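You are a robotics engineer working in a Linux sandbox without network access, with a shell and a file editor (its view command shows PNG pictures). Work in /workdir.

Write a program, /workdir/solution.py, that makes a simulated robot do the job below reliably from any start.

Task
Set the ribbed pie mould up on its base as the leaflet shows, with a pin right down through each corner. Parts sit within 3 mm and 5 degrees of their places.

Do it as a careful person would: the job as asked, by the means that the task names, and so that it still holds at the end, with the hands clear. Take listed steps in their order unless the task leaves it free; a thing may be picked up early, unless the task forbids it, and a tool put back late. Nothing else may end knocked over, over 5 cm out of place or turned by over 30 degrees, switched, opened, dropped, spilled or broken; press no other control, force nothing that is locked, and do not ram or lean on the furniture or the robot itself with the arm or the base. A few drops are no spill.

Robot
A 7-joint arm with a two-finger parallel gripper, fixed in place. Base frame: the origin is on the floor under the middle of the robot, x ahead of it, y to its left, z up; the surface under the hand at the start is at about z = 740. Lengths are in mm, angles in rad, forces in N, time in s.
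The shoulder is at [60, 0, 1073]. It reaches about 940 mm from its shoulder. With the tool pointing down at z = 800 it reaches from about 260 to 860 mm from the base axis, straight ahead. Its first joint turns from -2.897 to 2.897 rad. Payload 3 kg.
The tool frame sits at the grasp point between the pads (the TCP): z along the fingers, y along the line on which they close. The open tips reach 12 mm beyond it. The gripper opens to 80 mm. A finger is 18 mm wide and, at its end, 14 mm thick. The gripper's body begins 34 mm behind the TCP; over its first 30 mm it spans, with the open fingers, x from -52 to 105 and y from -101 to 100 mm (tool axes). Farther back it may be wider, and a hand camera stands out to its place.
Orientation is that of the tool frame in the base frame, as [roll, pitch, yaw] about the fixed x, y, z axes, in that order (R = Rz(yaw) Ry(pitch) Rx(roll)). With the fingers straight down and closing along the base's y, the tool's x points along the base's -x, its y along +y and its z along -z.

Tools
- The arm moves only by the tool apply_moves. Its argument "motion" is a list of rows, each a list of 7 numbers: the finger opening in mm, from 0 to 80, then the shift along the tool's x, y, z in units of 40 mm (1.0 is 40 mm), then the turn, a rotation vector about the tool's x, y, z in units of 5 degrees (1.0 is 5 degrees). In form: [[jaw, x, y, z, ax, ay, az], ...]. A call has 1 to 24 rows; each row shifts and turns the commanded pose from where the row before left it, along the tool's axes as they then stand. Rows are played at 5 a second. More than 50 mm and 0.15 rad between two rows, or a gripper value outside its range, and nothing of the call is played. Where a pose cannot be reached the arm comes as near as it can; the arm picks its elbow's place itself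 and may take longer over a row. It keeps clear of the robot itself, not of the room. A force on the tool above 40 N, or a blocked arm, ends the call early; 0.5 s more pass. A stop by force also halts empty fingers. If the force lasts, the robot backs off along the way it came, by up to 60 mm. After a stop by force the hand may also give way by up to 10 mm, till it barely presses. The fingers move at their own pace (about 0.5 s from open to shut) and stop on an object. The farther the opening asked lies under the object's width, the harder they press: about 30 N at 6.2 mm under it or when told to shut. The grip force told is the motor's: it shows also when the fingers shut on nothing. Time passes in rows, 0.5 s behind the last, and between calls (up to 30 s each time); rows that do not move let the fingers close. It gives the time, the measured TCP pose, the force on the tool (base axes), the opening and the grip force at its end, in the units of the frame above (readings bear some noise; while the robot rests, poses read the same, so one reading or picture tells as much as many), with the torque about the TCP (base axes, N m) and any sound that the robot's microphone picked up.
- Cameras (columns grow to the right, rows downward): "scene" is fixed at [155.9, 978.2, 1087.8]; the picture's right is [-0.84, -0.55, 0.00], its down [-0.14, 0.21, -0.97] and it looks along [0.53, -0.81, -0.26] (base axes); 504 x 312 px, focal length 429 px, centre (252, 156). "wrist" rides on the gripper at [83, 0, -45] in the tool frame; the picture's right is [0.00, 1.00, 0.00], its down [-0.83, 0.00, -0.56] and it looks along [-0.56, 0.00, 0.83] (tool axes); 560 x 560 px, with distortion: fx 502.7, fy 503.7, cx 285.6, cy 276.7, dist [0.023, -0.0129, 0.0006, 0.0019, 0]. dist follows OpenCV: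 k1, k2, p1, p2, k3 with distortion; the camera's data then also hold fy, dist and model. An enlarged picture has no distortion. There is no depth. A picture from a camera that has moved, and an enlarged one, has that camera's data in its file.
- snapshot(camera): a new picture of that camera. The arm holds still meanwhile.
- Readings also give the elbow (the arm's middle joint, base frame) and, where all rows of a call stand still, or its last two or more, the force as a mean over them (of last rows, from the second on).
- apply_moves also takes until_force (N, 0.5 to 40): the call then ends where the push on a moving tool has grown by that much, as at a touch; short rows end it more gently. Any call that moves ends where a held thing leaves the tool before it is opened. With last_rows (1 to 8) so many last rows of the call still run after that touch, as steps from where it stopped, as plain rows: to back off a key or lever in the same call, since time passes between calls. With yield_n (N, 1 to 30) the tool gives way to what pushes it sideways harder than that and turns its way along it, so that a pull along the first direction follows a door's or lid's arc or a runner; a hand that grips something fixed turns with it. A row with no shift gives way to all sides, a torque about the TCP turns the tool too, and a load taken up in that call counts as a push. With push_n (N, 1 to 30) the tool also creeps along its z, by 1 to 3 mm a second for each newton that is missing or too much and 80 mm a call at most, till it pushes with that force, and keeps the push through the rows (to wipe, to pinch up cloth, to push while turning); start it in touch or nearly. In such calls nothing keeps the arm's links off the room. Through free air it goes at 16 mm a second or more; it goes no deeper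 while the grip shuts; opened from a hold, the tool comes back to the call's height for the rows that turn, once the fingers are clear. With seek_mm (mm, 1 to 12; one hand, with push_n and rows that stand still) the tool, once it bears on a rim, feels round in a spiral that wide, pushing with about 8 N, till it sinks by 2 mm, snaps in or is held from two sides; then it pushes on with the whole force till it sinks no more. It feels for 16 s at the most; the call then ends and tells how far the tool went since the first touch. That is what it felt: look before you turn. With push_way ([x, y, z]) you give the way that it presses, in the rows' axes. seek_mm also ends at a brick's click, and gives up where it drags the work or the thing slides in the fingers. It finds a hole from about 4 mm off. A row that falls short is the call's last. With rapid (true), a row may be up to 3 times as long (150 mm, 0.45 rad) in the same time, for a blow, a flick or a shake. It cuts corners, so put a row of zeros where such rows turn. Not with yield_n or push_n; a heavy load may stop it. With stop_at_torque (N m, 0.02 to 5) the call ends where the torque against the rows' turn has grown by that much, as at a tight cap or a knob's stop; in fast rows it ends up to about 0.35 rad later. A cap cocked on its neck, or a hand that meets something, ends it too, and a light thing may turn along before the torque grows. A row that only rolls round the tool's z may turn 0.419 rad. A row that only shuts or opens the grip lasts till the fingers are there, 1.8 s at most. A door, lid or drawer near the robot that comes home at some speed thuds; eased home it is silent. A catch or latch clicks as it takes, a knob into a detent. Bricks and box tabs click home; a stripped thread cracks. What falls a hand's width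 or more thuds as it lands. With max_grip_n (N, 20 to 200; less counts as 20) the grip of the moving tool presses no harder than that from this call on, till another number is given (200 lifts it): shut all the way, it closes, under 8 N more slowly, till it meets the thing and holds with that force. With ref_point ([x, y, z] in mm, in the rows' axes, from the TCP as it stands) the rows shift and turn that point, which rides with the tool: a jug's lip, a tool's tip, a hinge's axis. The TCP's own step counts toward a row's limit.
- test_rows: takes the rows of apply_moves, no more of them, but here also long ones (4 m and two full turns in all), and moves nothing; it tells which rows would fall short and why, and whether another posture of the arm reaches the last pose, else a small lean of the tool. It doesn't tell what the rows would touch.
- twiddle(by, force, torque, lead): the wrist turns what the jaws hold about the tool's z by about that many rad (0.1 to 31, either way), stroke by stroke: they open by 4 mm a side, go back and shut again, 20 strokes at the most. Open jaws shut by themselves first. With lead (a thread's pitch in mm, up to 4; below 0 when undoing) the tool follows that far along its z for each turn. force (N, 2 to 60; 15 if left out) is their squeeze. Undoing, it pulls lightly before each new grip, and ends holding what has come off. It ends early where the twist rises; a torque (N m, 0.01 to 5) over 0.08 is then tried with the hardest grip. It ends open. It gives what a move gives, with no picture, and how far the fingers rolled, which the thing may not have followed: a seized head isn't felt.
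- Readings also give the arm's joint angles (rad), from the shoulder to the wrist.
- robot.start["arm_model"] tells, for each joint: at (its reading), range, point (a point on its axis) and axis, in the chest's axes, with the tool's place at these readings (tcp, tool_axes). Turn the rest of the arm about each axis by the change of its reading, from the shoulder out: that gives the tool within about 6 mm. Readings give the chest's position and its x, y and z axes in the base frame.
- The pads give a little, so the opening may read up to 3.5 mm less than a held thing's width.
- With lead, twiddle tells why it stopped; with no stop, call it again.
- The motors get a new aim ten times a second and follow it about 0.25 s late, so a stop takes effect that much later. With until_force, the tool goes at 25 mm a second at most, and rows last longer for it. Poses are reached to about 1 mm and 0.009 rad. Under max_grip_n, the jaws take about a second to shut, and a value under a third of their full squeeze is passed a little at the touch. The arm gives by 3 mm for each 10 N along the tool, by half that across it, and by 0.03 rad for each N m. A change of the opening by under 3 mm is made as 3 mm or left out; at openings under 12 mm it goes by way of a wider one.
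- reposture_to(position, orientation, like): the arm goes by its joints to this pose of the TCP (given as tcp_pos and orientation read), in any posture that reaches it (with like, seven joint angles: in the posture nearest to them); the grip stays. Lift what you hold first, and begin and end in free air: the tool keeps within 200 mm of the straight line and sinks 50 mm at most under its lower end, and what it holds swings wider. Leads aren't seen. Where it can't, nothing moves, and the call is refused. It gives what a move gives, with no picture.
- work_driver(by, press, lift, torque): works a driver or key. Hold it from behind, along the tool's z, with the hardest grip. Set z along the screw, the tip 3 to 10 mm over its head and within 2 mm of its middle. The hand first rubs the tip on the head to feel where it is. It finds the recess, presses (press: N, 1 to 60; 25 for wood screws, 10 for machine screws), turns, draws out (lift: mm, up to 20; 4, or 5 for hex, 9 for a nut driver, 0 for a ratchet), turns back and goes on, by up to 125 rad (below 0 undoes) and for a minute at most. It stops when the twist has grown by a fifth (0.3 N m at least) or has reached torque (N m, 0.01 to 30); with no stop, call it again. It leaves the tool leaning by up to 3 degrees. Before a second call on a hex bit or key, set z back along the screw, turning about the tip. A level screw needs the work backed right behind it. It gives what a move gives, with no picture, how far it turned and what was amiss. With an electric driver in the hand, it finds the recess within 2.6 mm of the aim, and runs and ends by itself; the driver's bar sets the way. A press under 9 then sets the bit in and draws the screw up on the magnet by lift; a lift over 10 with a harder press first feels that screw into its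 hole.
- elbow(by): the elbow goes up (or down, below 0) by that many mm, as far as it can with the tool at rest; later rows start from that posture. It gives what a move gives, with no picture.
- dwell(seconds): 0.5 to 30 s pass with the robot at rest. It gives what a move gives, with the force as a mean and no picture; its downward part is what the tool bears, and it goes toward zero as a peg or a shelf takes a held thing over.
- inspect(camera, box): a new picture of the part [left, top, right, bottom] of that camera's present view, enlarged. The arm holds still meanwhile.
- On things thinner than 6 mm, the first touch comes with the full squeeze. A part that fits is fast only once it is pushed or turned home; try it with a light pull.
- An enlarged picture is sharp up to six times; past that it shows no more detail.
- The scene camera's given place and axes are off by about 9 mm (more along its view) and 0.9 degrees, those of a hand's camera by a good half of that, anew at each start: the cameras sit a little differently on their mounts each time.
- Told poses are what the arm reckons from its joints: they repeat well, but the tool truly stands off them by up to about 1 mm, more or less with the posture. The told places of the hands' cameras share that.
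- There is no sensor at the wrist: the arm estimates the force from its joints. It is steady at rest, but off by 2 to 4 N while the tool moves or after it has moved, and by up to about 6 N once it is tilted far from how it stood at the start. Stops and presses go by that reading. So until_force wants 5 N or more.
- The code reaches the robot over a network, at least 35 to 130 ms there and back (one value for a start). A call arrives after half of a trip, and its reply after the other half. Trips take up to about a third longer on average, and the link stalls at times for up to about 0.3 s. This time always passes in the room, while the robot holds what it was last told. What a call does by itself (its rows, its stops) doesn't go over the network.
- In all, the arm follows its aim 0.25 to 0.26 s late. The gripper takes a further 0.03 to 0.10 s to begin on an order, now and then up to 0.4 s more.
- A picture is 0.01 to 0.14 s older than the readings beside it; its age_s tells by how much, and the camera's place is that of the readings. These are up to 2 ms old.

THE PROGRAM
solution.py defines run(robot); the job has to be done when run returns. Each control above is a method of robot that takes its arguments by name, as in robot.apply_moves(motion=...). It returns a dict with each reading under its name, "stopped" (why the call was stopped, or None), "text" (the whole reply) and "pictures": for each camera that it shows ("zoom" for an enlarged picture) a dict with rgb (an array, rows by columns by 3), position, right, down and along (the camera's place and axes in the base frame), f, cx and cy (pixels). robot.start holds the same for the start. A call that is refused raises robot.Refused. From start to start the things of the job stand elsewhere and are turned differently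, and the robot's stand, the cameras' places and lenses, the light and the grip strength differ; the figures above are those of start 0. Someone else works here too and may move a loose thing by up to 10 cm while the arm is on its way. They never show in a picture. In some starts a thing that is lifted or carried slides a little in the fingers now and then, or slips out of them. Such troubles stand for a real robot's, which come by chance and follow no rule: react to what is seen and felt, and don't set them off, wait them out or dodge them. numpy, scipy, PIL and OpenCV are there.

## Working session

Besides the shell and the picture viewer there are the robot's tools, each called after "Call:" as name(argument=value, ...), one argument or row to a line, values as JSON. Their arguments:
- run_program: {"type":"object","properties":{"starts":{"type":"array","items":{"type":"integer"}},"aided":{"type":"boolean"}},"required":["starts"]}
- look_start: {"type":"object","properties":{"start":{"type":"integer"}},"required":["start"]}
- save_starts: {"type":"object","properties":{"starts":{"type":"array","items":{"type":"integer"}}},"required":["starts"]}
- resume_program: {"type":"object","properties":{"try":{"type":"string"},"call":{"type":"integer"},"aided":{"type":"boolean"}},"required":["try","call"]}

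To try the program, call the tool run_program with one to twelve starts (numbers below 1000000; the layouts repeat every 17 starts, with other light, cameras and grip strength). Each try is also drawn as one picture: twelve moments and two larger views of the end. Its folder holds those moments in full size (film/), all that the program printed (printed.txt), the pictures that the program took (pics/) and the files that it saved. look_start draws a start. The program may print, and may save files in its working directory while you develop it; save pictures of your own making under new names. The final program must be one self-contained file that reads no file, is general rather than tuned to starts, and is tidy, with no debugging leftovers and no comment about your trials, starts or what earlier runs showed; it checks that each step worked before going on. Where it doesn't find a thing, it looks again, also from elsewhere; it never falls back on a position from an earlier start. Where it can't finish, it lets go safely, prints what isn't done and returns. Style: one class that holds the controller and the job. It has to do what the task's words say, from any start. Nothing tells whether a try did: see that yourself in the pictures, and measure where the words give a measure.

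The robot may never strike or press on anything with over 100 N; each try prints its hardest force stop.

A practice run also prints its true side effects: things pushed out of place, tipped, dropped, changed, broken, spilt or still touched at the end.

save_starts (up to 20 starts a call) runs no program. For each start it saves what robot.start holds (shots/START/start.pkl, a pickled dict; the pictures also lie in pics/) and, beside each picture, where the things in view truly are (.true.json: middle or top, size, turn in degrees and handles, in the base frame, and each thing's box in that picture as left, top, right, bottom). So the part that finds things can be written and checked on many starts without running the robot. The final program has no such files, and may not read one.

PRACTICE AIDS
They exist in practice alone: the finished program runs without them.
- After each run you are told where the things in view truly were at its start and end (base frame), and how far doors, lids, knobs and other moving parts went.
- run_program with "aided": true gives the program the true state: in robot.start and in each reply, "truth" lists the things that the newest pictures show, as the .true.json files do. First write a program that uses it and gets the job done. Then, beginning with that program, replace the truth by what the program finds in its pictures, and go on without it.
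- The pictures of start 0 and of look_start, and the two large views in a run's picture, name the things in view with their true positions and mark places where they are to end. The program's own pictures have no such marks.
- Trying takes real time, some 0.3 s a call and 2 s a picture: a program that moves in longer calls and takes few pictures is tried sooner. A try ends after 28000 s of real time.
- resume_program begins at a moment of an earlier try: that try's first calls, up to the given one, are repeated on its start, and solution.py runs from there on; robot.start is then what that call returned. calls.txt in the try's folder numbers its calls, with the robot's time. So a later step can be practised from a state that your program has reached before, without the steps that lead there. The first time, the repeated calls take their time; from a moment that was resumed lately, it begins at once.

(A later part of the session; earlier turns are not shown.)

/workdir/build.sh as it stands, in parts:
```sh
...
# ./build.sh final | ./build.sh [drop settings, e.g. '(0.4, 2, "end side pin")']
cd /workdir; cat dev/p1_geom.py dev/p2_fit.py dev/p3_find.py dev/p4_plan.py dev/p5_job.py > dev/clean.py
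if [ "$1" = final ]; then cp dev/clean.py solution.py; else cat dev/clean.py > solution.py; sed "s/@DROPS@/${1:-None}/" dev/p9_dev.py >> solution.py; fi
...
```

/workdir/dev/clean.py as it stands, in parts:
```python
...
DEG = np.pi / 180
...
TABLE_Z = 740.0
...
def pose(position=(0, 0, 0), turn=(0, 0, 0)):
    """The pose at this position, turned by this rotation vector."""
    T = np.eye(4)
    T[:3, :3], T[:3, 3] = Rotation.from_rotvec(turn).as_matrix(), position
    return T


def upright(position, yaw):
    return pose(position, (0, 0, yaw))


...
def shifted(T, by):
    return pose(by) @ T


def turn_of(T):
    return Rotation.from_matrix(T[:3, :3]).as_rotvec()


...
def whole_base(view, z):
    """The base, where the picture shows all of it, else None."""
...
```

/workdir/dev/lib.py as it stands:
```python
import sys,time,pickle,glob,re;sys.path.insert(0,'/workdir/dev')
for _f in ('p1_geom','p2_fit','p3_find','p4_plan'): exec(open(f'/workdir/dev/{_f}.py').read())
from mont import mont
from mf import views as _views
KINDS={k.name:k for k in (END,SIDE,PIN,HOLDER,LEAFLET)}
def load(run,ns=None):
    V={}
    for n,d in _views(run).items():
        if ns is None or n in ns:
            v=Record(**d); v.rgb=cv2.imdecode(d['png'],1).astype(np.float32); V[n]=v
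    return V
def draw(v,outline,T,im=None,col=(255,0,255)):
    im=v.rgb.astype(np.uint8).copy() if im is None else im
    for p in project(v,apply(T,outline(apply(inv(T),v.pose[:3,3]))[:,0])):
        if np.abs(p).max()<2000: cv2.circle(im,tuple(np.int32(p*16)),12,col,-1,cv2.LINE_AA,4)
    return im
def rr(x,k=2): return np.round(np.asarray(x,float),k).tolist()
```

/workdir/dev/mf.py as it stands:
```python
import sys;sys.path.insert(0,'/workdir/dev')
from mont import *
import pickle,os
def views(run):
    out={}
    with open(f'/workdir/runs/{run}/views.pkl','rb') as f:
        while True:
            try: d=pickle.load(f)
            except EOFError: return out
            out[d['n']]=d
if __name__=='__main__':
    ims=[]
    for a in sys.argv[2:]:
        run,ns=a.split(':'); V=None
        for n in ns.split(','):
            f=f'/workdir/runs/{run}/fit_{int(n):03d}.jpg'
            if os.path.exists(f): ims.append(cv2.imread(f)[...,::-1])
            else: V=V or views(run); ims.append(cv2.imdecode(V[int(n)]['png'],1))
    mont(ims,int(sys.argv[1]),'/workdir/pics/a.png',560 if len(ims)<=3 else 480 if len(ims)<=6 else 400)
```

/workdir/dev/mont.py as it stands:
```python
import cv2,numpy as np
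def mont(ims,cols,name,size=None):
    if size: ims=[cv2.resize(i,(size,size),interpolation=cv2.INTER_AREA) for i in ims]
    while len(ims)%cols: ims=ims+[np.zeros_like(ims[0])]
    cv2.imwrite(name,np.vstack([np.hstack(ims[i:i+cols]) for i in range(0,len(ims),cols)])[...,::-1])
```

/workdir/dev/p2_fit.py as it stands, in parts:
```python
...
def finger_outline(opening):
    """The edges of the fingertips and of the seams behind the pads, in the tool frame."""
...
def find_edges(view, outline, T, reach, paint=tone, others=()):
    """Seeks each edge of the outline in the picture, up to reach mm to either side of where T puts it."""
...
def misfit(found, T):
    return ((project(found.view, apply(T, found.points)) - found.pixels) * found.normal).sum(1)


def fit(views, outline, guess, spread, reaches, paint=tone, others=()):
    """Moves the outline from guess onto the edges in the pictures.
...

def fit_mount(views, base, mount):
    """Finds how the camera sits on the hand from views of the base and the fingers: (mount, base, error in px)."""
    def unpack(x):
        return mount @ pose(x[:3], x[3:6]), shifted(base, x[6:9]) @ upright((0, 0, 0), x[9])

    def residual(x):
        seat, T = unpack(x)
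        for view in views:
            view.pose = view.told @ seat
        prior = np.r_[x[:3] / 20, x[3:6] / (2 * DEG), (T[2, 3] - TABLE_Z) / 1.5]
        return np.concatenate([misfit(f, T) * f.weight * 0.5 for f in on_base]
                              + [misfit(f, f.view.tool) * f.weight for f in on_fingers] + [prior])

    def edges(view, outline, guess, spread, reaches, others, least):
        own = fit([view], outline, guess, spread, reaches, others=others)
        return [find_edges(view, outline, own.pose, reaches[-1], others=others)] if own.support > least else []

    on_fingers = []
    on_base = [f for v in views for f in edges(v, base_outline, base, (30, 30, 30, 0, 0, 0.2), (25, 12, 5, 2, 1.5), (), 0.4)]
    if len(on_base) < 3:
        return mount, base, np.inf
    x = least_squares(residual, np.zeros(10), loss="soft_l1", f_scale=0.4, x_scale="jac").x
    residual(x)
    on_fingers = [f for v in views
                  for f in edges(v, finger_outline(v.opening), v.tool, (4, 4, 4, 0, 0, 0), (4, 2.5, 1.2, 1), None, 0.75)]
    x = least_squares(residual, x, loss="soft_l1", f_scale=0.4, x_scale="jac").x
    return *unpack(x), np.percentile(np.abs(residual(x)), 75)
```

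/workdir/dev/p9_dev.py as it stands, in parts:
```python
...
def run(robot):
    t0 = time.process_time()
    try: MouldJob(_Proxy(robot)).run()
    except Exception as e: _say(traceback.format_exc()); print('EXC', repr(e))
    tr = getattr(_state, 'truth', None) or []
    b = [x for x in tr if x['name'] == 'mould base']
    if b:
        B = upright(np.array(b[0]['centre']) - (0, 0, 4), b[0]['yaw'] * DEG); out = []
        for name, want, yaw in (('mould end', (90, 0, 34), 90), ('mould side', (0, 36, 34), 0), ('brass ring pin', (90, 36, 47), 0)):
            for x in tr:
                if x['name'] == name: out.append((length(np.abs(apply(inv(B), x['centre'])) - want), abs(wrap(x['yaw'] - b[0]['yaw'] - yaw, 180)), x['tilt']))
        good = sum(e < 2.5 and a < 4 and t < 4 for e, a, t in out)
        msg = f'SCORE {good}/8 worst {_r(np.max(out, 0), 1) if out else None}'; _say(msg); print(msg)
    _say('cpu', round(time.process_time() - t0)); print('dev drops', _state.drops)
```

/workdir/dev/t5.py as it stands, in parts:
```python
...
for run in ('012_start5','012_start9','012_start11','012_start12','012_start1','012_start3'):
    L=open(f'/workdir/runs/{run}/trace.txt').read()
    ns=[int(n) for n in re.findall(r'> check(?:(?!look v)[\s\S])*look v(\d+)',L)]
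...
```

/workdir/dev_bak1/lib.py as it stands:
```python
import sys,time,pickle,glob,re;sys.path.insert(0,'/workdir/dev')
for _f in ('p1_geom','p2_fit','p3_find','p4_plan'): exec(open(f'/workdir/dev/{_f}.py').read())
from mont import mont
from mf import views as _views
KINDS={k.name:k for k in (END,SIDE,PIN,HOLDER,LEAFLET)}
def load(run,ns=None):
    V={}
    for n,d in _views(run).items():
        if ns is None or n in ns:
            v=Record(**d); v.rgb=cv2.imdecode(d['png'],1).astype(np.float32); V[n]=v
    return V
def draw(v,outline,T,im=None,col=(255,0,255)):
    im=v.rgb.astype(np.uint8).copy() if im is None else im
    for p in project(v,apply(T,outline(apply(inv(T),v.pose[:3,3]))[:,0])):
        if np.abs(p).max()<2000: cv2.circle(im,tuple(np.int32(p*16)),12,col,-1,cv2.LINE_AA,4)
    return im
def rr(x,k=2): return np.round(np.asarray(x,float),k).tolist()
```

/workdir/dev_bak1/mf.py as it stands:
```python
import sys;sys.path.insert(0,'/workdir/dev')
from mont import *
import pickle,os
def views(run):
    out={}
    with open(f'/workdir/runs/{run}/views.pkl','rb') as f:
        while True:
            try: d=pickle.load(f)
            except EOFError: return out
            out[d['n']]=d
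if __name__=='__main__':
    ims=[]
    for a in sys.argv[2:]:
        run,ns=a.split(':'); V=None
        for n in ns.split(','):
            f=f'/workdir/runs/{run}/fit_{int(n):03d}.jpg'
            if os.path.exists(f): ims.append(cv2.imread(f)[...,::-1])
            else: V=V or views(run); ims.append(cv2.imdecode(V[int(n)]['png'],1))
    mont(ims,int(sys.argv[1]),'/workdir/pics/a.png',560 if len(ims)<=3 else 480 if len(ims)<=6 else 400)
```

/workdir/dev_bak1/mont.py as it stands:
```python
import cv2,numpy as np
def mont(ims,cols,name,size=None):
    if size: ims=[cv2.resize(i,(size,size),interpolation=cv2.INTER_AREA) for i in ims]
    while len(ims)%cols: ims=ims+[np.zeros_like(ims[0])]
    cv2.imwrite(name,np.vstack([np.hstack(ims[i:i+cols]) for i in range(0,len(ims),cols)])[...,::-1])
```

View /workdir/pics/a.png

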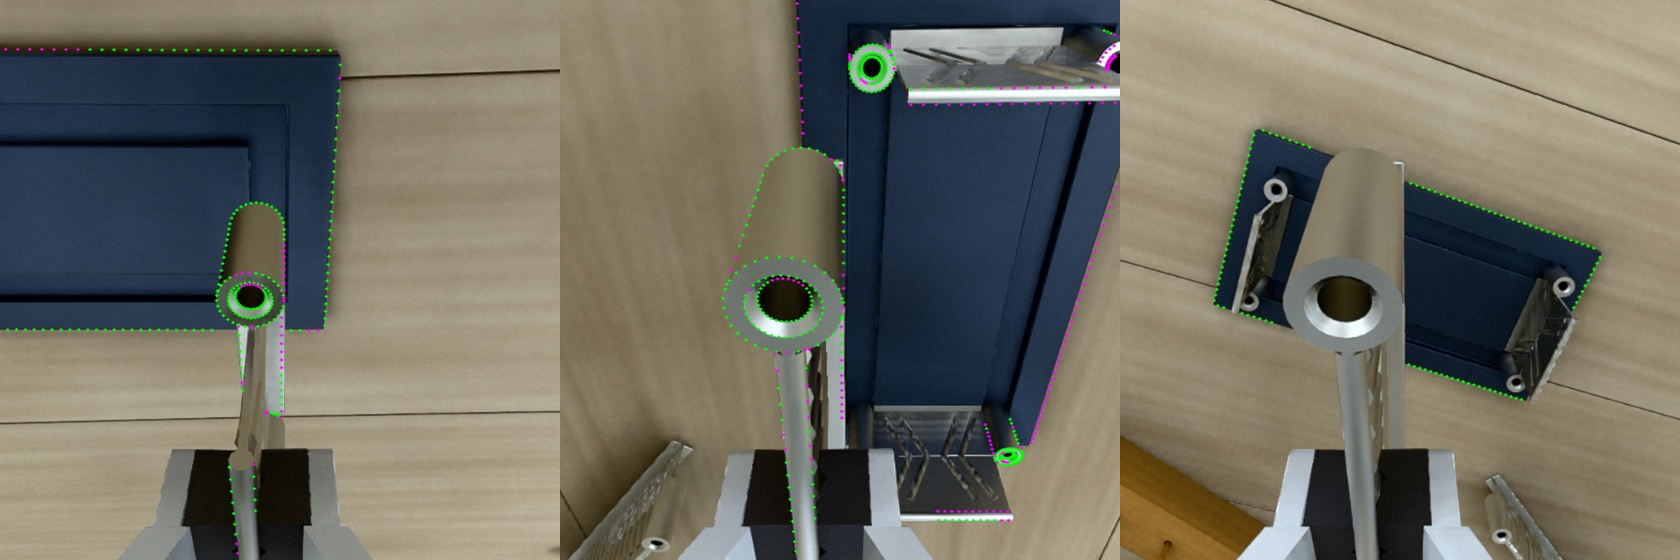

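```bash
cd /workdir; python - <<'EOF'
exec(open('/workdir/dev/lib.py').read())
ims=[]
for run,n in (('020_start6',3),('020_start6',4),('020_start1',3),('020_start1',4),('020_start3',4),('020_start10',4)):
    im=cv2.imread(f'runs/{run}/fit_{n:03d}.jpg')[...,::-1]
    ims.append(cv2.resize(im[380:560,50:510],None,fx=1.8,fy=1.8,interpolation=cv2.INTER_CUBIC))
cv2.imwrite('pics/a.png',np.vstack([np.hstack(ims[i:i+2]) for i in (0,2,4)])[...,::-1])
EOF
grep -h -E "fit edges|mount" runs/020_start{1,3,10}/trace.txt | cut -c1-150
```

```text
   fit edges v3 box_outline sup 0.98 n 166 d [-0.31, -0.83, -2.24] [0.0, 0.0, 0.08] doubt [0.19, 0.11, 0.29]
   fit edges v4 box_outline sup 0.99 n 166 d [0.75, 12.88, 0.24] [0.0, 0.0, 0.14] doubt [0.11, 0.13, 0.26]
   fit edges v5 box_outline sup 0.98 n 155 d [3.65, 0.16, 3.65] [0.0, 0.0, 0.04] doubt [0.09, 0.09, 0.23]
   fit edges v6 box_outline sup 0.96 n 166 d [1.47, -0.1, 0.64] [0.0, 0.0, 0.13] doubt [0.13, 0.11, 0.27]
   fit edges v7 box_outline sup 0.99 n 166 d [12.29, -5.73, 0.94] [0.0, 0.0, 0.03] doubt [0.11, 0.15, 0.26]
   fit edges v8 box_outline sup 0.88 n 166 d [18.57, 4.23, 3.45] [0.0, 0.0, 0.05] doubt [0.1, 0.1, 0.27]
   fit edges v3 finger_outline sup 1.00 n 25 d [0.35, 0.77, -0.07] [0.0, 0.0, -0.0] doubt [2.97, 1.55, 2.18]
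   fit edges v4 finger_outline sup 0.97 n 35 d [0.44, 0.65, -0.14] [-0.0, 0.0, -0.0] doubt [0.11, 0.04, 0.1]
   fit edges v5 finger_outline sup 0.84 n 25 d [0.32, 0.77, -0.1] [0.0, 0.0, 0.0] doubt [2.98, 1.55, 2.18]
   fit edges v6 finger_outline sup 0.94 n 35 d [0.43, 0.62, -0.14] [0.0, 0.0, -0.0] doubt [0.11, 0.04, 0.1]
   fit edges v7 finger_outline sup 0.96 n 25 d [0.35, 0.78, -0.07] [0.0, 0.0, 0.0] doubt [2.97, 1.55, 2.18]
   fit edges v8 finger_outline sup 1.00 n 35 d [0.4, 0.66, -0.12] [0.0, 0.0, -0.0] doubt [0.11, 0.04, 0.1]
  mount [5.31, 3.14, 14.26] [-0.17, -0.01, 0.25] base [618.54, 313.46, 739.34] 24.88
   fit edges v3 box_outline sup 0.92 n 166 d [0.08, -0.25, -1.97] [0.0, 0.0, 0.2] doubt [0.2, 0.13, 0.36]
   fit edges v4 box_outline sup 1.00 n 166 d [-1.4, -3.7, 0.78] [0.0, 0.0, 0.19] doubt [0.13, 0.09, 0.28]
   fit edges v5 box_outline sup 0.99 n 149 d [-1.72, -1.65, 1.65] [0.0, 0.0, -0.07] doubt [0.09, 0.09, 0.22]
   fit edges v6 box_outline sup 0.75 n 166 d [0.37, -1.15, 0.25] [0.0, 0.0, 0.21] doubt [0.15, 0.09, 0.44]
   fit edges v7 box_outline sup 0.98 n 163 d [-0.49, 3.17, 2.13] [0.0, 0.0, 0.3] doubt [0.14, 0.11, 0.3]
   fit edges v8 box_outline sup 0.98 n 166 d [-2.43, 1.68, 1.54] [0.0, 0.0, 0.15] doubt [0.11, 0.07, 0.27]
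   fit edges v3 finger_outline sup 1.00 n 31 d [-1.49, 1.4, 0.71] [-0.0, 0.0, 0.0] doubt [0.1, 0.05, 0.09]
   fit edges v4 finger_outline sup 0.97 n 31 d [-1.37, 1.47, 0.61] [0.0, 0.0, 0.0] doubt [0.15, 0.05, 0.12]
   fit edges v5 finger_outline sup 1.00 n 31 d [-1.48, 1.4, 0.71] [0.0, 0.0, -0.0] doubt [0.1, 0.05, 0.09]
   fit edges v6 finger_outline sup 0.97 n 31 d [-1.37, 1.47, 0.6] [0.0, -0.0, -0.0] doubt [0.15, 0.05, 0.12]
   fit edges v7 finger_outline sup 0.97 n 31 d [-1.5, 1.38, 0.71] [-0.0, 0.0, 0.0] doubt [0.1, 0.05, 0.09]
   fit edges v8 finger_outline sup 0.94 n 31 d [-1.39, 1.4, 0.61] [0.0, 0.0, 0.0] doubt [0.15, 0.05, 0.12]
  mount [0.51, -3.1, 6.94] [-0.27, -0.42, -0.02] base [556.2, 213.44, 739.73] 154.83
   fit edges v3 box_outline sup 0.81 n 166 d [1.0, 0.17, -0.76] [0.0, 0.0, 0.13] doubt [0.23, 0.12, 0.48]
   fit edges v4 box_outline sup 0.94 n 166 d [-0.12, 9.58, 0.73] [0.0, 0.0, 0.03] doubt [0.12, 0.13, 0.3]
   fit edges v5 box_outline sup 0.88 n 158 d [-0.84, 0.49, 3.77] [0.0, 0.0, -0.11] doubt [0.09, 0.1, 0.24]
   fit edges v6 box_outline sup 0.91 n 166 d [-0.26, 0.01, 0.2] [0.0, 0.0, 0.17] doubt [0.14, 0.11, 0.3]
   fit edges v7 box_outline sup 0.70 n 166 d [8.15, -2.94, 1.03] [0.0, 0.0, -0.09] doubt [0.16, 0.17, 0.38]
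   fit edges v8 box_outline sup 0.88 n 166 d [15.14, 1.61, 2.93] [0.0, 0.0, -0.03] doubt [0.11, 0.09, 0.28]
   fit edges v3 finger_outline sup 0.86 n 36 d [1.16, -0.93, -0.08] [-0.0, -0.0, 0.0] doubt [0.09, 0.05, 0.1]
   fit edges v4 finger_outline sup 0.82 n 36 d [1.08, -0.96, -0.09] [0.0, -0.0, 0.0] doubt [0.14, 0.05, 0.14]
   fit edges v5 finger_outline sup 0.78 n 36 d [1.16, -0.93, -0.24] [-0.0, 0.0, 0.0] doubt [0.09, 0.05, 0.11]
   fit edges v6 finger_outline sup 0.95 n 36 d [1.09, -0.98, -0.11] [-0.0, -0.0, 0.0] doubt [0.13, 0.05, 0.13]
   fit edges v7 finger_outline sup 0.87 n 36 d [1.14, -0.89, -0.19] [-0.0, -0.0, 0.0] doubt [0.09, 0.05, 0.1]
   fit edges v8 finger_outline sup 0.97 n 36 d [1.07, -0.91, -0.09] [0.0, 0.0, 0.0] doubt [0.14, 0.05, 0.13]
  mount [4.33, 4.54, 0.47] [-0.58, -0.21, -0.02] base [697.73, 176.39, 738.99] 4.03
```

View /workdir/pics/a.png

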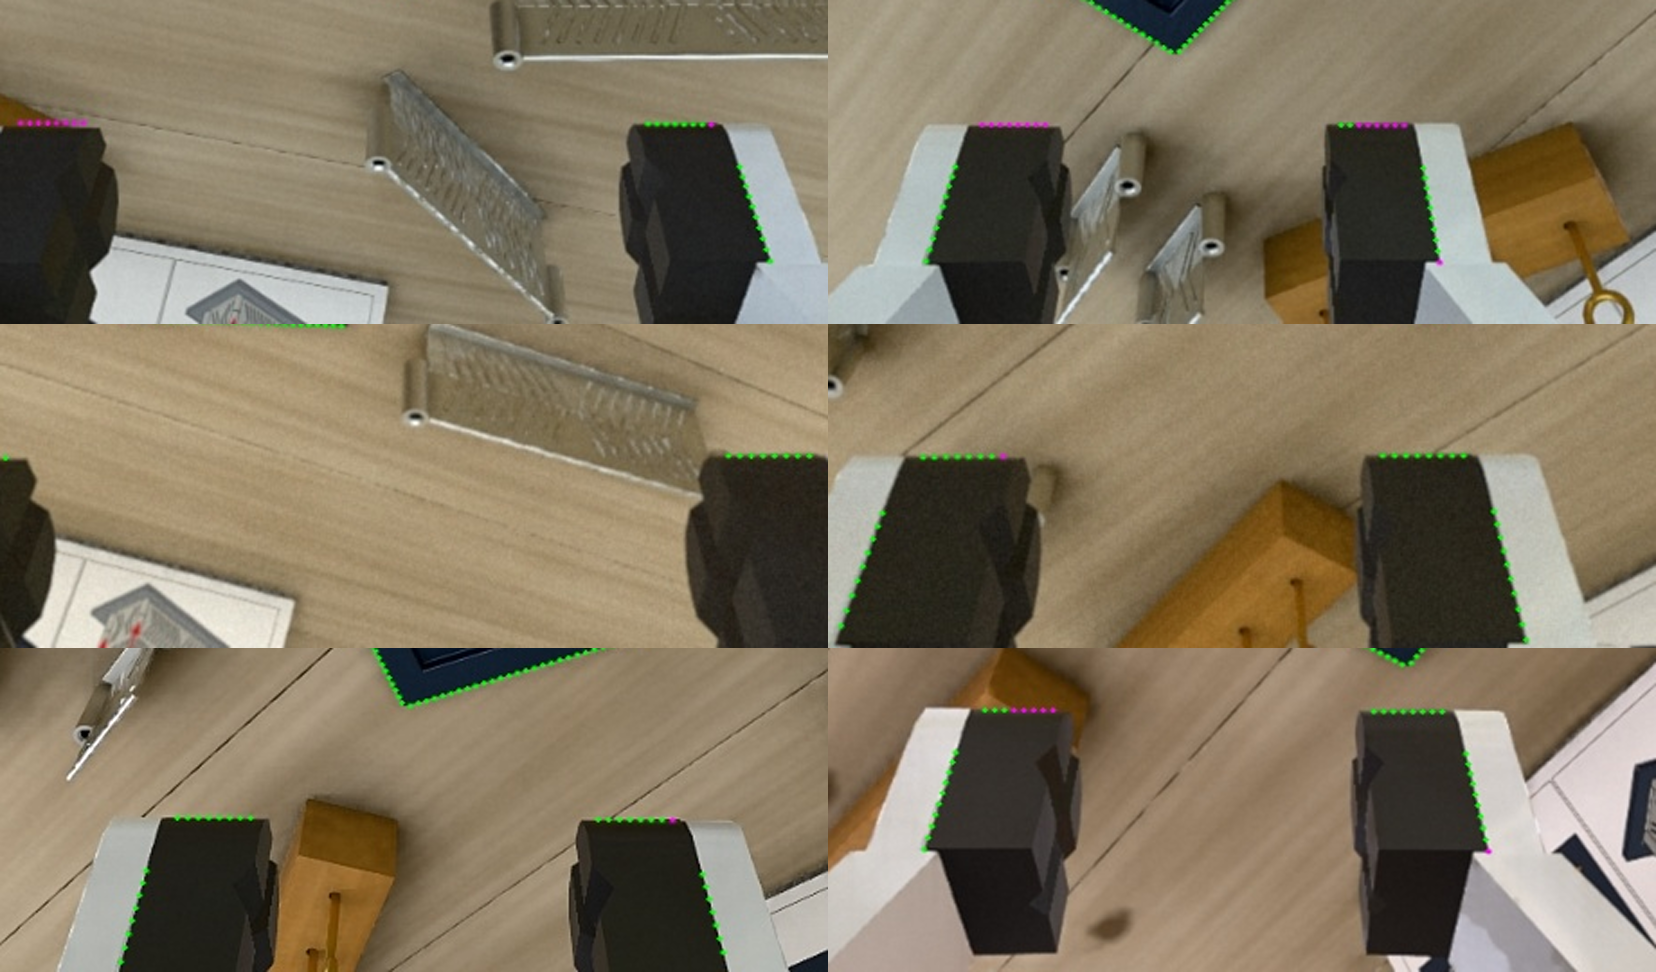

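```bash
cd /workdir; python - <<'EOF'
s = open('dev/p2_fit.py').read()
a = s.index("def fit_mount(")
s = s[:a] + '''def fit_mount(views, base):
    """Finds how the camera sits on the hand from views of the base and the fingers: (mount, base), or None."""
    def unpack(x):
        return pose(x[:3], x[3:6]), shifted(base, x[6:9]) @ upright((0, 0, 0), x[9])

    def residual(x):
        mount, T = unpack(x)
        for view in views:
            view.pose = view.told @ mount
        prior = np.r_[x[:3] / 20, x[3:6] / (2 * DEG), (T[2, 3] - TABLE_Z) / 1.5]
        return np.concatenate([misfit(f, T) * f.weight * 0.5 for f in on_base]
                              + [misfit(f, f.view.tool) * f.weight for f in on_fingers] + [prior])

    def edges(view, outline, guess, spread, reaches, others):
        own = fit([view], outline, guess, spread, reaches, others=others)
        return [find_edges(view, outline, own.pose, reaches[-1], others=others)] if own.support > 0.5 else []

    x, on_fingers = np.zeros(10), []
    for doubt in (25, 8, 4):
        on_base = [f for view in views for f in edges(
            view, base_outline, unpack(x)[1], (doubt, doubt, 3, 0, 0, 0.02), (doubt, doubt / 2, doubt / 4, 1.5, 1.5), ())]
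        if len(on_base) < 4:
            return None
        x = least_squares(residual, x, loss="soft_l1", f_scale=0.4, x_scale="jac").x
        residual(x)
        on_fingers = [f for view in views for f in edges(
            view, finger_outline(view.opening), view.tool, (4, 4, 4, 0.01, 0, 0.01), (4, 2.5, 1.2, 1), None)]
    return unpack(x) if len(on_fingers) > 2 and np.percentile(np.abs(residual(x)), 75) < 0.6 else None
'''
open('dev/p2_fit.py','w').write(s)
EOF
cat > dev/t8.py <<'EOF'
exec(open('/workdir/dev/lib.py').read().replace("exec(open(f'/workdir/dev/{_f}.py').read())","exec(open(f'/workdir/dev/{_f}.py').read().replace('    return unpack(x) if len','    print(len(on_base),len(on_fingers),round(np.percentile(np.abs(residual(x)), 75),2),end=\" \");residual(x)\\n    return unpack(x) if len'))"))
import os
for run in sorted(os.listdir('/workdir/runs')):
    if run[:3] not in sys.argv[1:]: continue
    V=load(run,range(1,16))
    cal=[n for n,v in V.items() if v.base is None]
    vs=[V[n] for n in cal[-6:]]
    for v in vs: v.pose=v.told.copy()
    base=whole_base(V[cal[-7]],740.)
    print(run,end=' '); t=time.time()
    r=fit_mount(vs,base)
    if r is None: print('FAIL'); continue
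    m,b=r
    tr=[x for v in V.values() for x in (v.truth or []) if x['name']=='mould base']
    old=re.search(r'mount (.*)',open(f'/workdir/runs/{run}/trace.txt').read()).group(1)
    print(rr(m[:3,3],1),rr(turn_of(m)/DEG),'base err',rr(b[:3,3]+(0,0,4)-tr[0]['centre'],1) if tr else b[2,3],'| old',old[:48],round(time.time()-t,1))
EOF
python dev/t8.py 011 012 020
```

```text
Traceback (most recent call last):
  File "/workdir/dev/t8.py", line 9, in <module>
    base=whole_base(V[cal[-7]],740.)
                      ~~~^^^^
IndexError: list index out of range
```

```bash
cd /workdir; python - <<'EOF'
exec(open('/workdir/dev/lib.py').read())
for run in ('011_start1','012_start1'):
    V=load(run,range(1,16)); print(run,[(n,v.base is None,v.opening) for n,v in V.items()])
EOF
```

```text
011_start1 [(1, True, 80.0), (2, True, 80.0), (3, False, 80.0), (4, False, 80.0), (5, False, 80.0), (6, False, 80.0), (7, False, 80.0), (8, False, 80.0), (9, False, 80.0), (10, False, 80.0), (11, False, 80.0), (12, False, 80.0), (13, False, 80.0), (14, False, 80.0), (15, False, 80.0)]
012_start1 [(1, True, 80.0), (2, True, 80.0), (3, False, 60.0), (4, False, 30.1), (5, False, 60.0), (6, False, 30.1), (7, False, 60.0), (8, False, 30.1), (9, False, 80.0), (10, False, 80.0), (11, False, 80.0), (12, False, 80.0), (13, False, 80.0), (14, False, 80.0), (15, False, 80.0)]
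```

```bash
cd /workdir; python - <<'EOF'
s=open('dev/t8.py').read()
s=s.replace("cal=[n for n,v in V.items() if v.base is None]","first=min(n for n,v in V.items() if v.opening<70); cal=list(range(1,first+6))")
open('dev/t8.py','w').write(s)
EOF
python dev/t8.py 012 020
```

```text
012_start1 6 6 0.24 [5.4, 3.6, 14.1] [-0.12, -0.01, 0.27] base err [-0.4, 0.4, -0.6] | old [5.32, 3.25, 14.26] [-0.17, -0.0, 0.23] base [61 0.6
012_start10 6 6 0.2 [4.4, 4.8, 0.4] [-0.55, -0.2, -0.0] base err [-0.4, -0.5, -1.0] | old [4.4, 4.71, 0.28] [-0.56, -0.2, 0.0] base [697.6 0.6
012_start11 6 6 0.2 [-7.0, -2.1, -8.2] [-0.46, -0.6, 0.14] base err [0.9, -0.5, -0.1] | old [-7.45, -2.04, -8.09] [-0.44, -0.52, 0.04] base  0.6
012_start12 6 6 0.24 [3.2, -1.1, 0.4] [-0.57, 0.7, 0.18] base err [-0.0, -0.4, -0.9] | old [3.61, -1.17, 0.05] [-0.6, 0.65, 0.16] base [588 0.6
012_start3 6 6 0.28 [-0.0, -2.6, 7.2] [-0.22, -0.3, -0.1] base err [1.0, 0.4, -0.3] | old [0.39, -3.25, 6.92] [-0.33, -0.35, -0.09] base [ 0.6
012_start5 6 6 0.18 [-2.5, 1.3, -4.4] [-0.29, 0.08, -0.25] base err [0.7, -0.9, -0.1] | old [-2.64, 0.91, -4.21] [-0.34, 0.09, -0.22] base [ 0.6
012_start6 6 6 0.18 [6.5, -3.2, -7.6] [-0.01, 0.11, 0.23] base err [-0.4, 0.2, -0.6] | old [6.17, -4.02, -7.64] [-0.35, 0.18, 0.13] base [5 0.6
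012_start9 6 6 0.19 [1.0, -3.5, 8.7] [-0.19, 0.28, -0.6] base err [0.1, -0.1, -0.4] | old [0.64, -3.49, 8.68] [-0.2, 0.34, -0.59] base [38 0.6
020_start1 6 6 0.24 [5.4, 3.6, 14.1] [-0.11, -0.02, 0.28] base err [-0.5, 0.5, -0.5] | old [5.31, 3.14, 14.26] [-0.17, -0.01, 0.25] base [6 0.6
020_start10 6 6 0.22 [4.4, 4.8, 0.4] [-0.55, -0.22, -0.02] base err [-0.3, -0.6, -1.0] | old [4.33, 4.54, 0.47] [-0.58, -0.21, -0.02] base [6 0.6
020_start3 6 6 0.32 [0.2, -2.5, 7.1] [-0.17, -0.38, -0.02] base err [0.2, 0.4, -0.6] | old [0.51, -3.1, 6.94] [-0.27, -0.42, -0.02] base [5 0.6
020_start6 6 6 0.2 [6.5, -3.2, -7.5] [-0.02, 0.12, 0.25] base err [-0.3, 0.4, -1.0] | old [9.0, -3.18, -10.37] [-0.36, -0.2, -0.05] base [ 0.6
```

```bash
cd /workdir/runs && grep -n -E "^> (pick|regroup|seek|survey|take_out|set_aside|stand|drag|refind)|^!|TRUTH|remeasure|grip " 020_start1/trace.txt | cut -c1-190 | sed -n 1,110p
```

```text
31:> seek
32:> survey
54:> pick end
55:> plan_grip  
56:  grip ([556.0, 115.0, 789.0], [0.0, 0.0, 50.0], 'lean', [-0.0, -0.0, 0.0], 'reach', 102.15, 'op', 23.6) cpu 0.1
59:> plan_grip  
60:  grip ([556.0, 115.0, 789.0], [0.0, 0.0, 50.0], 'lean', [0.0, 0.0, -0.0], 'reach', 177.81, 'op', 23.6) cpu 0.1
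64:   fit remeasure v19 wall_outline sup 0.59 n 308 d [-1.06, 0.31, 0.69] [0.0, 0.0, 0.16] doubt [0.1, 0.04, 0.3]
67:   fit remeasure v20 wall_outline sup 0.64 n 271 d [-0.48, -0.18, 0.21] [0.0, 0.0, -0.04] doubt [0.08, 0.03, 0.15]
70:   fit remeasure v21 wall_outline sup 0.67 n 221 d [-0.1, -0.11, 0.25] [0.0, 0.0, -0.02] doubt [0.08, 0.03, 0.1]
83:  TRUTH mould end [538.0, 275.0, 785.0] -65.0 0
105:  TRUTH mould end [537.0, 275.0, 774.0] -65.0 0
110:> pick end
111:> plan_grip  
112:  grip ([696.0, 57.0, 789.0], [0.0, 0.0, 50.0], 'lean', [0.0, -0.0, 0.0], 'reach', 159.43, 'op', 23.6) cpu 0.1
115:> plan_grip  
116:  grip ([695.0, 57.0, 789.0], [0.0, 0.0, 50.0], 'lean', [0.0, -0.0, 0.0], 'reach', 159.91, 'op', 23.6) cpu 0.1
120:   fit remeasure v26 wall_outline sup 0.52 n 312 d [-0.81, -0.33, 0.69] [0.0, 0.0, 0.25] doubt [0.1, 0.04, 0.27]
123:   fit remeasure v27 wall_outline sup 0.61 n 265 d [-0.22, 0.01, 0.31] [0.0, 0.0, -0.04] doubt [0.09, 0.04, 0.15]
126:   fit remeasure v28 wall_outline sup 0.66 n 223 d [-0.2, -0.17, -0.45] [0.0, 0.0, 0.01] doubt [0.08, 0.03, 0.1]
143:  TRUTH mould end [701.0, 350.0, 785.0] -66.0 1
213:  TRUTH mould end [700.0, 352.0, 774.0] -66.0 0
220:> pick side
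221:> plan_grip  
222:  grip ([534.0, 539.0, 789.0], [30.0, -0.0, 50.0], 'lean', [0.0, 0.0, -0.0], 'reach', 80.63, 'op', 23.6) cpu 0.1
225:> plan_grip  
226:  grip ([533.0, 540.0, 789.0], [30.0, -0.0, 50.0], 'lean', [0.0, 0.0, -0.0], 'reach', 80.46, 'op', 23.6) cpu 0.1
230:   fit remeasure v36 wall_outline sup 0.53 n 404 d [1.32, 0.75, 0.96] [0.0, 0.0, -0.1] doubt [0.06, 0.04, 0.1]
233:   fit remeasure v37 wall_outline sup 0.48 n 241 d [-0.01, -0.61, -0.6] [0.0, 0.0, 0.45] doubt [0.07, 0.06, 0.23]
236:   fit remeasure v38 wall_outline sup 0.25 n 198 d [-1.04, 0.14, -4.31] [0.0, 0.0, -0.07] doubt [0.1, 0.07, 0.17]
237:! take: the side is not where it was
238:! pick: the side is not where it was
239:> regroup
251:> seek
256:> pick side
257:> plan_grip  
258:  grip ([533.0, 539.0, 789.0], [30.0, -0.0, 50.0], 'lean', [0.0, 0.0, -0.0], 'reach', 80.73, 'op', 23.6) cpu 0.1
261:> plan_grip  
262:  grip ([534.0, 539.0, 789.0], [30.0, -0.0, 50.0], 'lean', [0.0, 0.0, -0.0], 'reach', 80.6, 'op', 23.6) cpu 0.1
266:   fit remeasure v42 wall_outline sup 0.49 n 417 d [0.95, 0.7, 0.55] [0.0, 0.0, -0.12] doubt [0.06, 0.04, 0.1]
269:   fit remeasure v43 wall_outline sup 0.49 n 239 d [-0.09, -0.68, -0.3] [0.0, 0.0, 0.42] doubt [0.07, 0.06, 0.21]
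272:   fit remeasure v44 wall_outline sup 0.24 n 199 d [-1.07, 0.02, -4.34] [0.0, 0.0, 0.0] doubt [0.1, 0.08, 0.16]
273:! take: the side is not where it was
274:! pick: the side is not where it was
275:> regroup
287:> seek
293:> pick side
294:> plan_grip  
295:  grip ([533.0, 540.0, 789.0], [30.0, -0.0, 50.0], 'lean', [0.0, 0.0, -0.0], 'reach', 80.57, 'op', 23.6) cpu 0.1
298:> plan_grip  
299:  grip ([533.0, 539.0, 789.0], [30.0, -0.0, 50.0], 'lean', [0.0, 0.0, -0.0], 'reach', 80.86, 'op', 23.6) cpu 0.1
303:   fit remeasure v48 wall_outline sup 0.55 n 414 d [0.98, 0.69, 0.54] [0.0, 0.0, 0.15] doubt [0.06, 0.03, 0.1]
306:   fit remeasure v49 wall_outline sup 0.48 n 240 d [-0.16, -0.45, -0.12] [0.0, 0.0, 0.41] doubt [0.06, 0.06, 0.21]
309:   fit remeasure v50 wall_outline sup 0.27 n 198 d [-1.13, -0.19, -4.61] [0.0, 0.0, 0.02] doubt [0.1, 0.07, 0.17]
310:! take: the side is not where it was
311:! pick: the side is not where it was
312:> regroup
324:> seek
329:> pick side
330:> plan_grip  
331:  grip ([532.0, 539.0, 789.0], [30.0, -0.0, 50.0], 'lean', [0.0, 0.0, -0.0], 'reach', 81.75, 'op', 23.6) cpu 0.1
334:> plan_grip  
335:  grip ([533.0, 540.0, 789.0], [30.0, -0.0, 50.0], 'lean', [0.0, 0.0, -0.0], 'reach', 80.4, 'op', 23.6) cpu 0.1
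339:   fit remeasure v54 wall_outline sup 0.60 n 407 d [1.33, 0.96, 0.96] [0.0, 0.0, -0.11] doubt [0.06, 0.03, 0.11]
342:   fit remeasure v55 wall_outline sup 0.48 n 240 d [0.21, -0.54, -0.69] [0.0, 0.0, 0.44] doubt [0.07, 0.06, 0.22]
345:   fit remeasure v56 wall_outline sup 0.30 n 197 d [-0.99, -0.07, -4.12] [0.0, 0.0, -0.01] doubt [0.1, 0.07, 0.15]
358:> refind_base
369:  TRUTH mould side [639.0, 268.0, 791.0] -155.0 0
389:  TRUTH mould side [636.0, 274.0, 779.0] -159.0 1
392:> refind_base
406:! check: not all parts sit where they were put
407:> regroup
417:> seek
422:> pick side
423:> plan_grip  
424:  grip ([666.0, 290.0, 795.0], [-30.0, 0.0, 50.0], 'lean', [-0.0, 0.0, 0.0], 'reach', 67.63, 'op', 23.6) cpu 0.1
427:> plan_grip  
428:  grip ([665.0, 286.0, 795.0], [-30.0, 0.0, 50.0], 'lean', [-0.0, 0.0, 0.0], 'reach', 59.4, 'op', 23.6) cpu 0.1
433:   fit remeasure v68 wall_outline sup 0.43 n 407 d [0.19, 0.49, 1.34] [0.0, 0.0, -0.09] doubt [0.07, 0.04, 0.2]
436:   fit remeasure v69 wall_outline sup 0.55 n 237 d [-0.42, 1.08, 1.44] [0.0, 0.0, 0.49] doubt [0.05, 0.06, 0.18]
439:   fit remeasure v70 wall_outline sup 0.65 n 188 d [-0.15, -0.23, 0.06] [0.0, 0.0, 0.1] doubt [0.05, 0.08, 0.08]
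452:  TRUTH mould side [640.0, 268.0, 785.0] 25.0 0
474:  TRUTH mould side [634.0, 280.0, 774.0] 25.0 0
483:> pick side
484:> plan_grip  
485:  grip ([679.0, 509.0, 789.0], [-30.0, 0.0, 50.0], 'lean', [1.0, -10.0, 0.0], 'reach', 23.57, 'op', 23.6) cpu 0.1
488:> plan_grip  
489:  grip ([679.0, 509.0, 789.0], [30.0, -0.0, 50.0], 'lean', [1.0, -10.0, 0.0], 'reach', 23.92, 'op', 23.6) cpu 0.1
493:   fit remeasure v75 wall_outline sup 0.61 n 335 d [1.22, 0.36, 0.59] [0.0, 0.0, 0.07] doubt [0.06, 0.04, 0.1]
496:   fit remeasure v76 wall_outline sup 0.60 n 232 d [0.28, -0.56, -0.26] [0.0, 0.0, 0.46] doubt [0.05, 0.06, 0.18]
499:   fit remeasure v77 wall_outline sup 0.63 n 203 d [0.24, 0.15, -0.32] [0.0, 0.0, -0.07] doubt [0.04, 0.07, 0.07]
513:  TRUTH mould side [598.0, 359.0, 785.0] -155.0 0
536:  TRUTH mould side [604.0, 346.0, 774.0] -155.0 0
547:> pick pin
555:> plan_grip  
556:  grip ([840.0, 37.0, 825.0], [0.0, 0.0, 3.0], 'lean', [-1.0, -0.0, 0.0], 'reach', 21.91, 'op', 24.4) cpu 7.0
560:   fit remeasure v82 box_outline sup 0.67 n 108 d [-1.04, 0.07, 0.52] [0.0, 0.0, 0.15] doubt [0.31, 0.14, 0.49]
563:   fit remeasure v83 box_outline sup 0.92 n 75 d [-0.17, -0.12, 0.64] [0.0, 0.0, 0.15] doubt [0.24, 0.12, 0.42]
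566:   fit remeasure v84 box_outline sup 0.96 n 41 d [-0.06, 0.04, -0.56] [0.0, 0.0, -0.08] doubt [0.21, 0.22, 0.32]
602:  TRUTH brass ring pin [686.0, 384.0, 787.0] -155.0 1
615:> pick pin
623:> plan_grip  
624:  grip ([830.0, 81.0, 825.0], [0.0, 0.0, 3.0], 'lean', [-1.0, -0.0, 0.0], 'reach', 27.98, 'op', 24.4) cpu 4.7
628:   fit remeasure v89 box_outline sup 0.65 n 91 d [-0.93, -0.88, 0.57] [0.0, 0.0, 0.11] doubt [0.89, 0.14, 0.75]
631:   fit remeasure v90 box_outline sup 0.87 n 83 d [-0.66, 0.06, 0.32] [0.0, 0.0, 0.03] doubt [0.72, 0.09, 0.34]
634:   fit remeasure v91 box_outline sup 0.94 n 53 d [-0.0, -0.25, -0.28] [0.0, 0.0, -0.05] doubt [3.0, 0.1, 0.22]
649:> refind_base
664:! put_pin: the pin did not go down through the corner
665:> regroup
667:> set_aside
```

```bash
cd /workdir/runs && sed -n '128,219p' 020_start1/trace.txt | cut -c1-170; cd /workdir; python dev/mf.py 3 020_start1:36,37,38,56,57,58
```

```text
  #76 t109.3 settle<settle rows 3 [696.2, 56.3, 790.4] F [-0.6, -0.5, 0.7] op 23.7 q [0.0, 0.7, 0.1, 1.8, -0.1, 0.6, -1.4]  
  #77 t110.5 settle<settle rows 3 [695.0, 55.4, 789.8] F [-0.1, 0.0, 0.2] op 23.7 q [0.0, 0.7, 0.0, 1.9, -0.1, 0.6, -1.4]  
  #78 t111.7 settle<settle rows 3 [695.8, 55.5, 789.7] F [-0.5, 0.2, 0.3] op 23.7 q [0.0, 0.7, 0.1, 1.8, -0.1, 0.6, -1.4]  
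   settled [[0.12, -0.14, -0.19]]
  #79 t113.1 jaws<take rows 3 [695.7, 55.5, 789.7] F [-0.5, 0.2, 0.4] op 3.4 q [0.0, 0.7, 0.1, 1.8, -0.1, 0.6, -1.4]  
  #80 t114.5 glide<take rows 4 [695.6, 55.3, 825.4] F [-0.1, -0.7, -2.2] op 3.4 q [0.0, 0.6, 0.1, 1.9, -0.1, 0.7, -1.4]  
  #81 t115.5 glide<take rows 2 [696.5, 55.5, 875.6] F [-1.0, -0.3, -1.3] op 3.4 q [0.1, 0.5, 0.0, 1.9, -0.0, 0.8, -1.4]  
> put_wall
> hover  
  #82 t118.1 travel<reach rows 9 [700.3, 351.5, 870.7] F [-0.8, -2.0, -1.0] op 3.4 q [0.4, 0.8, 0.2, 1.4, -0.2, 1.0, -1.4]  
  look v29 #83
   inhand truth-est [2.4, 0.9, 0.2] tilt 0 yaw 0.1
   fit measure_held v29 wall_outline sup 0.79 n 166 d [0.6, 0.31, 0.41] [0.26, -0.09, 0.22] doubt [0.13, 0.09, 0.2]
   fit track_base v29 mould_outline sup 1.00 n 42 d [-0.08, -0.46, -0.01] [0.0, 0.0, -0.05] doubt [0.17, 0.59, 0.69]
  #84 t121.7 glide<put_wall rows 6 [701.6, 349.0, 803.4] F [-0.9, -0.6, 0.4] op 3.4 q [0.4, 0.9, 0.2, 1.4, -0.2, 0.9, -1.4]  
  TRUTH mould end [701.0, 350.0, 785.0] -66.0 1
  look v30 #85
   inhand truth-est [1.0, 0.3, 0.2] tilt 1 yaw -0.6
   fit measure_held v30 wall_outline sup 0.79 n 165 d [-0.02, 0.17, -0.01] [0.11, 0.02, 0.16] doubt [0.17, 0.07, 0.23]
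   fit track_base v30 mould_outline sup 0.98 n 56 d [-0.08, 0.84, -0.39] [0.0, 0.0, 0.08] doubt [0.08, 0.13, 0.13]
  #86 t123.1 settle<settle rows 3 [701.8, 351.1, 799.4] F [0.4, -1.5, 0.4] op 3.4 q [0.4, 0.9, 0.2, 1.4, -0.2, 0.8, -1.4]  
  #87 t124.3 settle<settle rows 3 [701.5, 351.5, 799.3] F [-0.2, -0.4, -0.7] op 3.4 q [0.4, 0.9, 0.2, 1.4, -0.2, 0.8, -1.4]  
  #88 t125.5 settle<settle rows 3 [700.2, 350.5, 799.0] F [0.7, 0.5, 0.0] op 3.4 q [0.4, 0.9, 0.2, 1.4, -0.2, 0.8, -1.4]  
  #89 t126.7 settle<settle rows 3 [701.7, 350.7, 799.1] F [-0.6, 0.5, 1.8] op 3.4 q [0.4, 0.9, 0.2, 1.4, -0.2, 0.8, -1.4]  
  #90 t127.9 settle<settle rows 3 [700.6, 351.7, 798.7] F [0.5, -0.3, 0.4] op 3.4 q [0.4, 0.9, 0.2, 1.4, -0.2, 0.8, -1.4]  
  #91 t129.1 settle<settle rows 3 [701.9, 350.4, 799.3] F [-1.2, 0.9, 0.7] op 3.4 q [0.4, 0.9, 0.2, 1.4, -0.2, 0.8, -1.4]  
   settled [[0.63, -0.46, 0.21], [0.82, -0.37, 0.29]]
   height 8.25 xy [0.49, -0.68]
  #92 t131.2 glide<rise rows 14 [702.1, 350.3, 797.6] F [-1.9, 0.6, 1.4] op 3.4 q [0.4, 0.9, 0.2, 1.4, -0.2, 0.8, -1.4] STOP stopped in row 7: the force on the tool chang
   height 6.55 xy [0.63, -0.76]
   height 6.55 xy [0.63, -0.76]
  #93 t131.9 glide<rise rows 1 [702.1, 350.5, 799.7] F [-1.9, 1.0, -0.5] op 3.4 q [0.4, 0.9, 0.2, 1.4, -0.2, 0.8, -1.4]  
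  #94 t132.8 glide<put_wall rows 1 [700.5, 351.1, 802.8] F [-0.9, -0.2, -0.9] op 3.4 q [0.4, 0.9, 0.2, 1.4, -0.2, 0.8, -1.4]  
  look v31 #95
   inhand truth-est [1.9, -0.3, -0.4] tilt 0 yaw -0.2
   fit measure_held v31 wall_outline sup 0.78 n 164 d [-0.09, 0.02, 0.03] [-0.04, 0.11, 0.03] doubt [0.18, 0.08, 0.2]
   fit track_base v31 mould_outline sup 0.99 n 57 d [-0.05, -0.21, 0.14] [0.0, 0.0, 0.0] doubt [0.07, 0.12, 0.12]
  #96 t134.2 settle<settle rows 3 [701.8, 350.3, 799.6] F [-2.1, 0.2, -0.1] op 3.4 q [0.4, 0.9, 0.2, 1.4, -0.2, 0.8, -1.4]  
  #97 t135.4 settle<settle rows 3 [700.9, 351.0, 799.6] F [-0.8, 0.7, -0.8] op 3.4 q [0.4, 0.9, 0.2, 1.4, -0.2, 0.8, -1.4]  
  #98 t136.6 settle<settle rows 3 [701.4, 350.9, 798.6] F [-0.2, 0.4, -0.8] op 3.4 q [0.4, 0.9, 0.2, 1.4, -0.2, 0.8, -1.4]  
   settled [[0.12, 0.17, -0.53], [0.02, 0.12, -0.59]]
   height 7.44 xy [0.12, 0.1]
  #99 t138.4 glide<rise rows 13 [701.2, 350.6, 796.9] F [-0.5, -0.3, -0.1] op 3.4 q [0.4, 0.9, 0.2, 1.4, -0.2, 0.8, -1.4] STOP stopped in row 6: the force on the tool cha
   height 5.74 xy [-0.28, -0.09]
   height 5.74 xy [-0.28, -0.09]
  #100 t139.2 glide<rise rows 1 [701.3, 350.6, 800.2] F [-0.7, 0.1, -2.4] op 3.4 q [0.4, 0.9, 0.2, 1.4, -0.2, 0.8, -1.4]  
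  #101 t140.0 glide<put_wall rows 1 [701.3, 350.5, 802.5] F [-0.7, 0.6, -2.6] op 3.4 q [0.4, 0.9, 0.2, 1.4, -0.2, 0.9, -1.4]  
  look v32 #102
   inhand truth-est [1.6, 0.4, -0.4] tilt 0 yaw 0.1
   fit measure_held v32 wall_outline sup 0.78 n 165 d [0.09, 0.02, -0.04] [0.07, -0.05, -0.01] doubt [0.21, 0.08, 0.23]
   fit track_base v32 mould_outline sup 0.98 n 56 d [0.08, 0.09, -0.01] [0.0, 0.0, -0.01] doubt [0.07, 0.12, 0.12]
  #103 t141.4 settle<settle rows 3 [701.5, 351.0, 800.0] F [-0.7, -0.1, -0.7] op 3.4 q [0.4, 0.9, 0.2, 1.4, -0.2, 0.8, -1.4]  
  #104 t142.6 settle<settle rows 3 [700.9, 350.9, 799.0] F [-0.7, 0.2, -0.1] op 3.4 q [0.4, 0.9, 0.2, 1.4, -0.2, 0.8, -1.4]  
  #105 t143.8 settle<settle rows 3 [701.4, 350.7, 798.8] F [0.1, -0.3, 0.0] op 3.4 q [0.4, 0.9, 0.2, 1.4, -0.2, 0.9, -1.4]  
  #106 t145.0 settle<settle rows 3 [701.2, 350.5, 800.1] F [-0.1, 0.2, 0.5] op 3.4 q [0.4, 0.9, 0.2, 1.4, -0.2, 0.8, -1.4]  
  #107 t146.2 settle<settle rows 3 [701.7, 350.9, 799.3] F [-0.6, -0.8, 0.2] op 3.4 q [0.4, 0.9, 0.2, 1.4, -0.2, 0.8, -1.4]  
  #108 t147.4 settle<settle rows 3 [700.7, 351.1, 798.8] F [-0.7, 0.1, -0.1] op 3.4 q [0.4, 0.9, 0.2, 1.4, -0.2, 0.8, -1.4]  
   settled [[-0.42, 0.26, -0.26], [-0.52, 0.21, -0.54]]
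   height 7.6 xy [-0.33, 0.41]
  #109 t149.2 glide<rise rows 13 [701.1, 350.6, 796.7] F [-1.1, -0.3, 0.4] op 3.4 q [0.4, 0.9, 0.2, 1.4, -0.2, 0.8, -1.4] STOP stopped in row 6: the force on the tool cha
   height 5.5 xy [-0.28, -0.26]
   height 5.5 xy [-0.28, -0.26]
  #110 t150.1 glide<rise rows 1 [701.2, 350.7, 800.4] F [-0.4, 0.1, -1.3] op 3.4 q [0.4, 0.9, 0.2, 1.4, -0.2, 0.8, -1.4]  
  #111 t150.9 glide<put_wall rows 1 [701.2, 350.8, 803.1] F [-0.3, 0.2, -2.2] op 3.4 q [0.4, 0.9, 0.2, 1.4, -0.2, 0.8, -1.4]  
  look v33 #112
   inhand truth-est [1.4, 0.6, 0.3] tilt 0 yaw 0.2
   fit measure_held v33 wall_outline sup 0.79 n 165 d [0.05, 0.0, 0.06] [-0.02, -0.07, 0.02] doubt [0.19, 0.08, 0.22]
   fit track_base v33 mould_outline sup 0.98 n 57 d [0.13, -0.08, -0.07] [0.0, 0.0, -0.01] doubt [0.07, 0.12, 0.13]
  #113 t152.3 settle<settle rows 3 [701.1, 351.2, 799.8] F [-0.8, 0.7, -0.1] op 3.4 q [0.4, 0.9, 0.2, 1.4, -0.2, 0.8, -1.4]  
  #114 t153.5 settle<settle rows 3 [701.3, 350.0, 799.1] F [-0.7, 1.2, 0.5] op 3.4 q [0.4, 0.9, 0.2, 1.4, -0.2, 0.8, -1.4]  
  #115 t154.7 settle<settle rows 3 [701.8, 350.9, 798.6] F [-0.9, 0.6, 0.1] op 3.4 q [0.4, 0.9, 0.2, 1.4, -0.2, 0.8, -1.4]  
  #116 t155.9 settle<settle rows 3 [701.5, 351.1, 798.9] F [-0.7, 1.1, -0.3] op 3.4 q [0.4, 0.9, 0.2, 1.4, -0.2, 0.8, -1.4]  
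  #117 t157.1 settle<settle rows 3 [701.6, 351.3, 799.4] F [0.0, 0.3, -0.4] op 3.4 q [0.4, 0.9, 0.2, 1.4, -0.2, 0.9, -1.4]  
  #118 t158.3 settle<settle rows 3 [701.5, 350.5, 798.7] F [-0.2, -0.9, 0.0] op 3.4 q [0.4, 0.9, 0.2, 1.4, -0.2, 0.8, -1.4]  
   settled [[-0.22, 0.04, -0.6], [-0.22, 0.04, -0.14]]
   height 7.63 xy [-0.18, 0.13]
  #119 t161.1 glide<rise rows 13 [701.2, 350.0, 792.8] F [-2.0, -1.1, 2.0] op 3.4 q [0.4, 0.9, 0.2, 1.4, -0.2, 0.8, -1.4] STOP stopped in row 11: the force on the tool ch
   height 1.73 xy [-0.66, -0.2]
  #120 t161.9 glide<rise rows 1 [701.1, 349.9, 793.8] F [-0.7, -0.7, -0.4] op 3.4 q [0.4, 0.9, 0.2, 1.4, -0.2, 0.8, -1.4]  
> release
  #121 t163.3 jaws<release rows 3 [701.1, 349.9, 793.8] F [-0.9, -0.4, 0.2] op 15.4 q [0.4, 0.9, 0.2, 1.4, -0.2, 0.8, -1.4]  
  #122 t164.7 glide<rise rows 4 [701.0, 349.8, 823.3] F [0.3, -0.7, -1.4] op 15.4 q [0.3, 0.9, 0.2, 1.4, -0.2, 0.9, -1.4]  
  #123 t165.7 glide<rise rows 2 [701.3, 349.4, 873.2] F [-0.9, -0.5, 0.2] op 15.4 q [0.3, 0.8, 0.2, 1.4, -0.2, 1.0, -1.4]  
> check
  #124 t167.5 travel<look_from rows 6 [639.8, 281.8, 985.3] F [0.0, 1.2, -0.3] op 79.7 q [0.4, 0.4, 0.2, 1.8, -0.4, 1.0, -1.3]  
  TRUTH mould end [700.0, 352.0, 774.0] -66.0 0
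  look v34 #125
   fit track_base v34 box_outline sup 0.94 n 146 d [-0.72, 0.23, 0.78] [0.0, 0.0, 0.12] doubt [0.11, 0.09, 0.22]
   fit seated v34 wall_outline sup 0.51 n 243 d [-0.11, -0.18, 0.08] [0.07, -0.11, -0.33] doubt [0.19, 0.18, 0.28]
   fit seated v34 wall_outline sup 0.50 n 243 d [0.65, -0.84, 0.1] [0.06, -0.06, -0.38] doubt [0.19, 0.18, 0.28]
  seat [0.18, -0.11, 0.08] -0.33 tilt [0.06, -0.11]
  seat [0.84, 0.65, 0.1] -0.38 tilt [0.06, -0.06]
```

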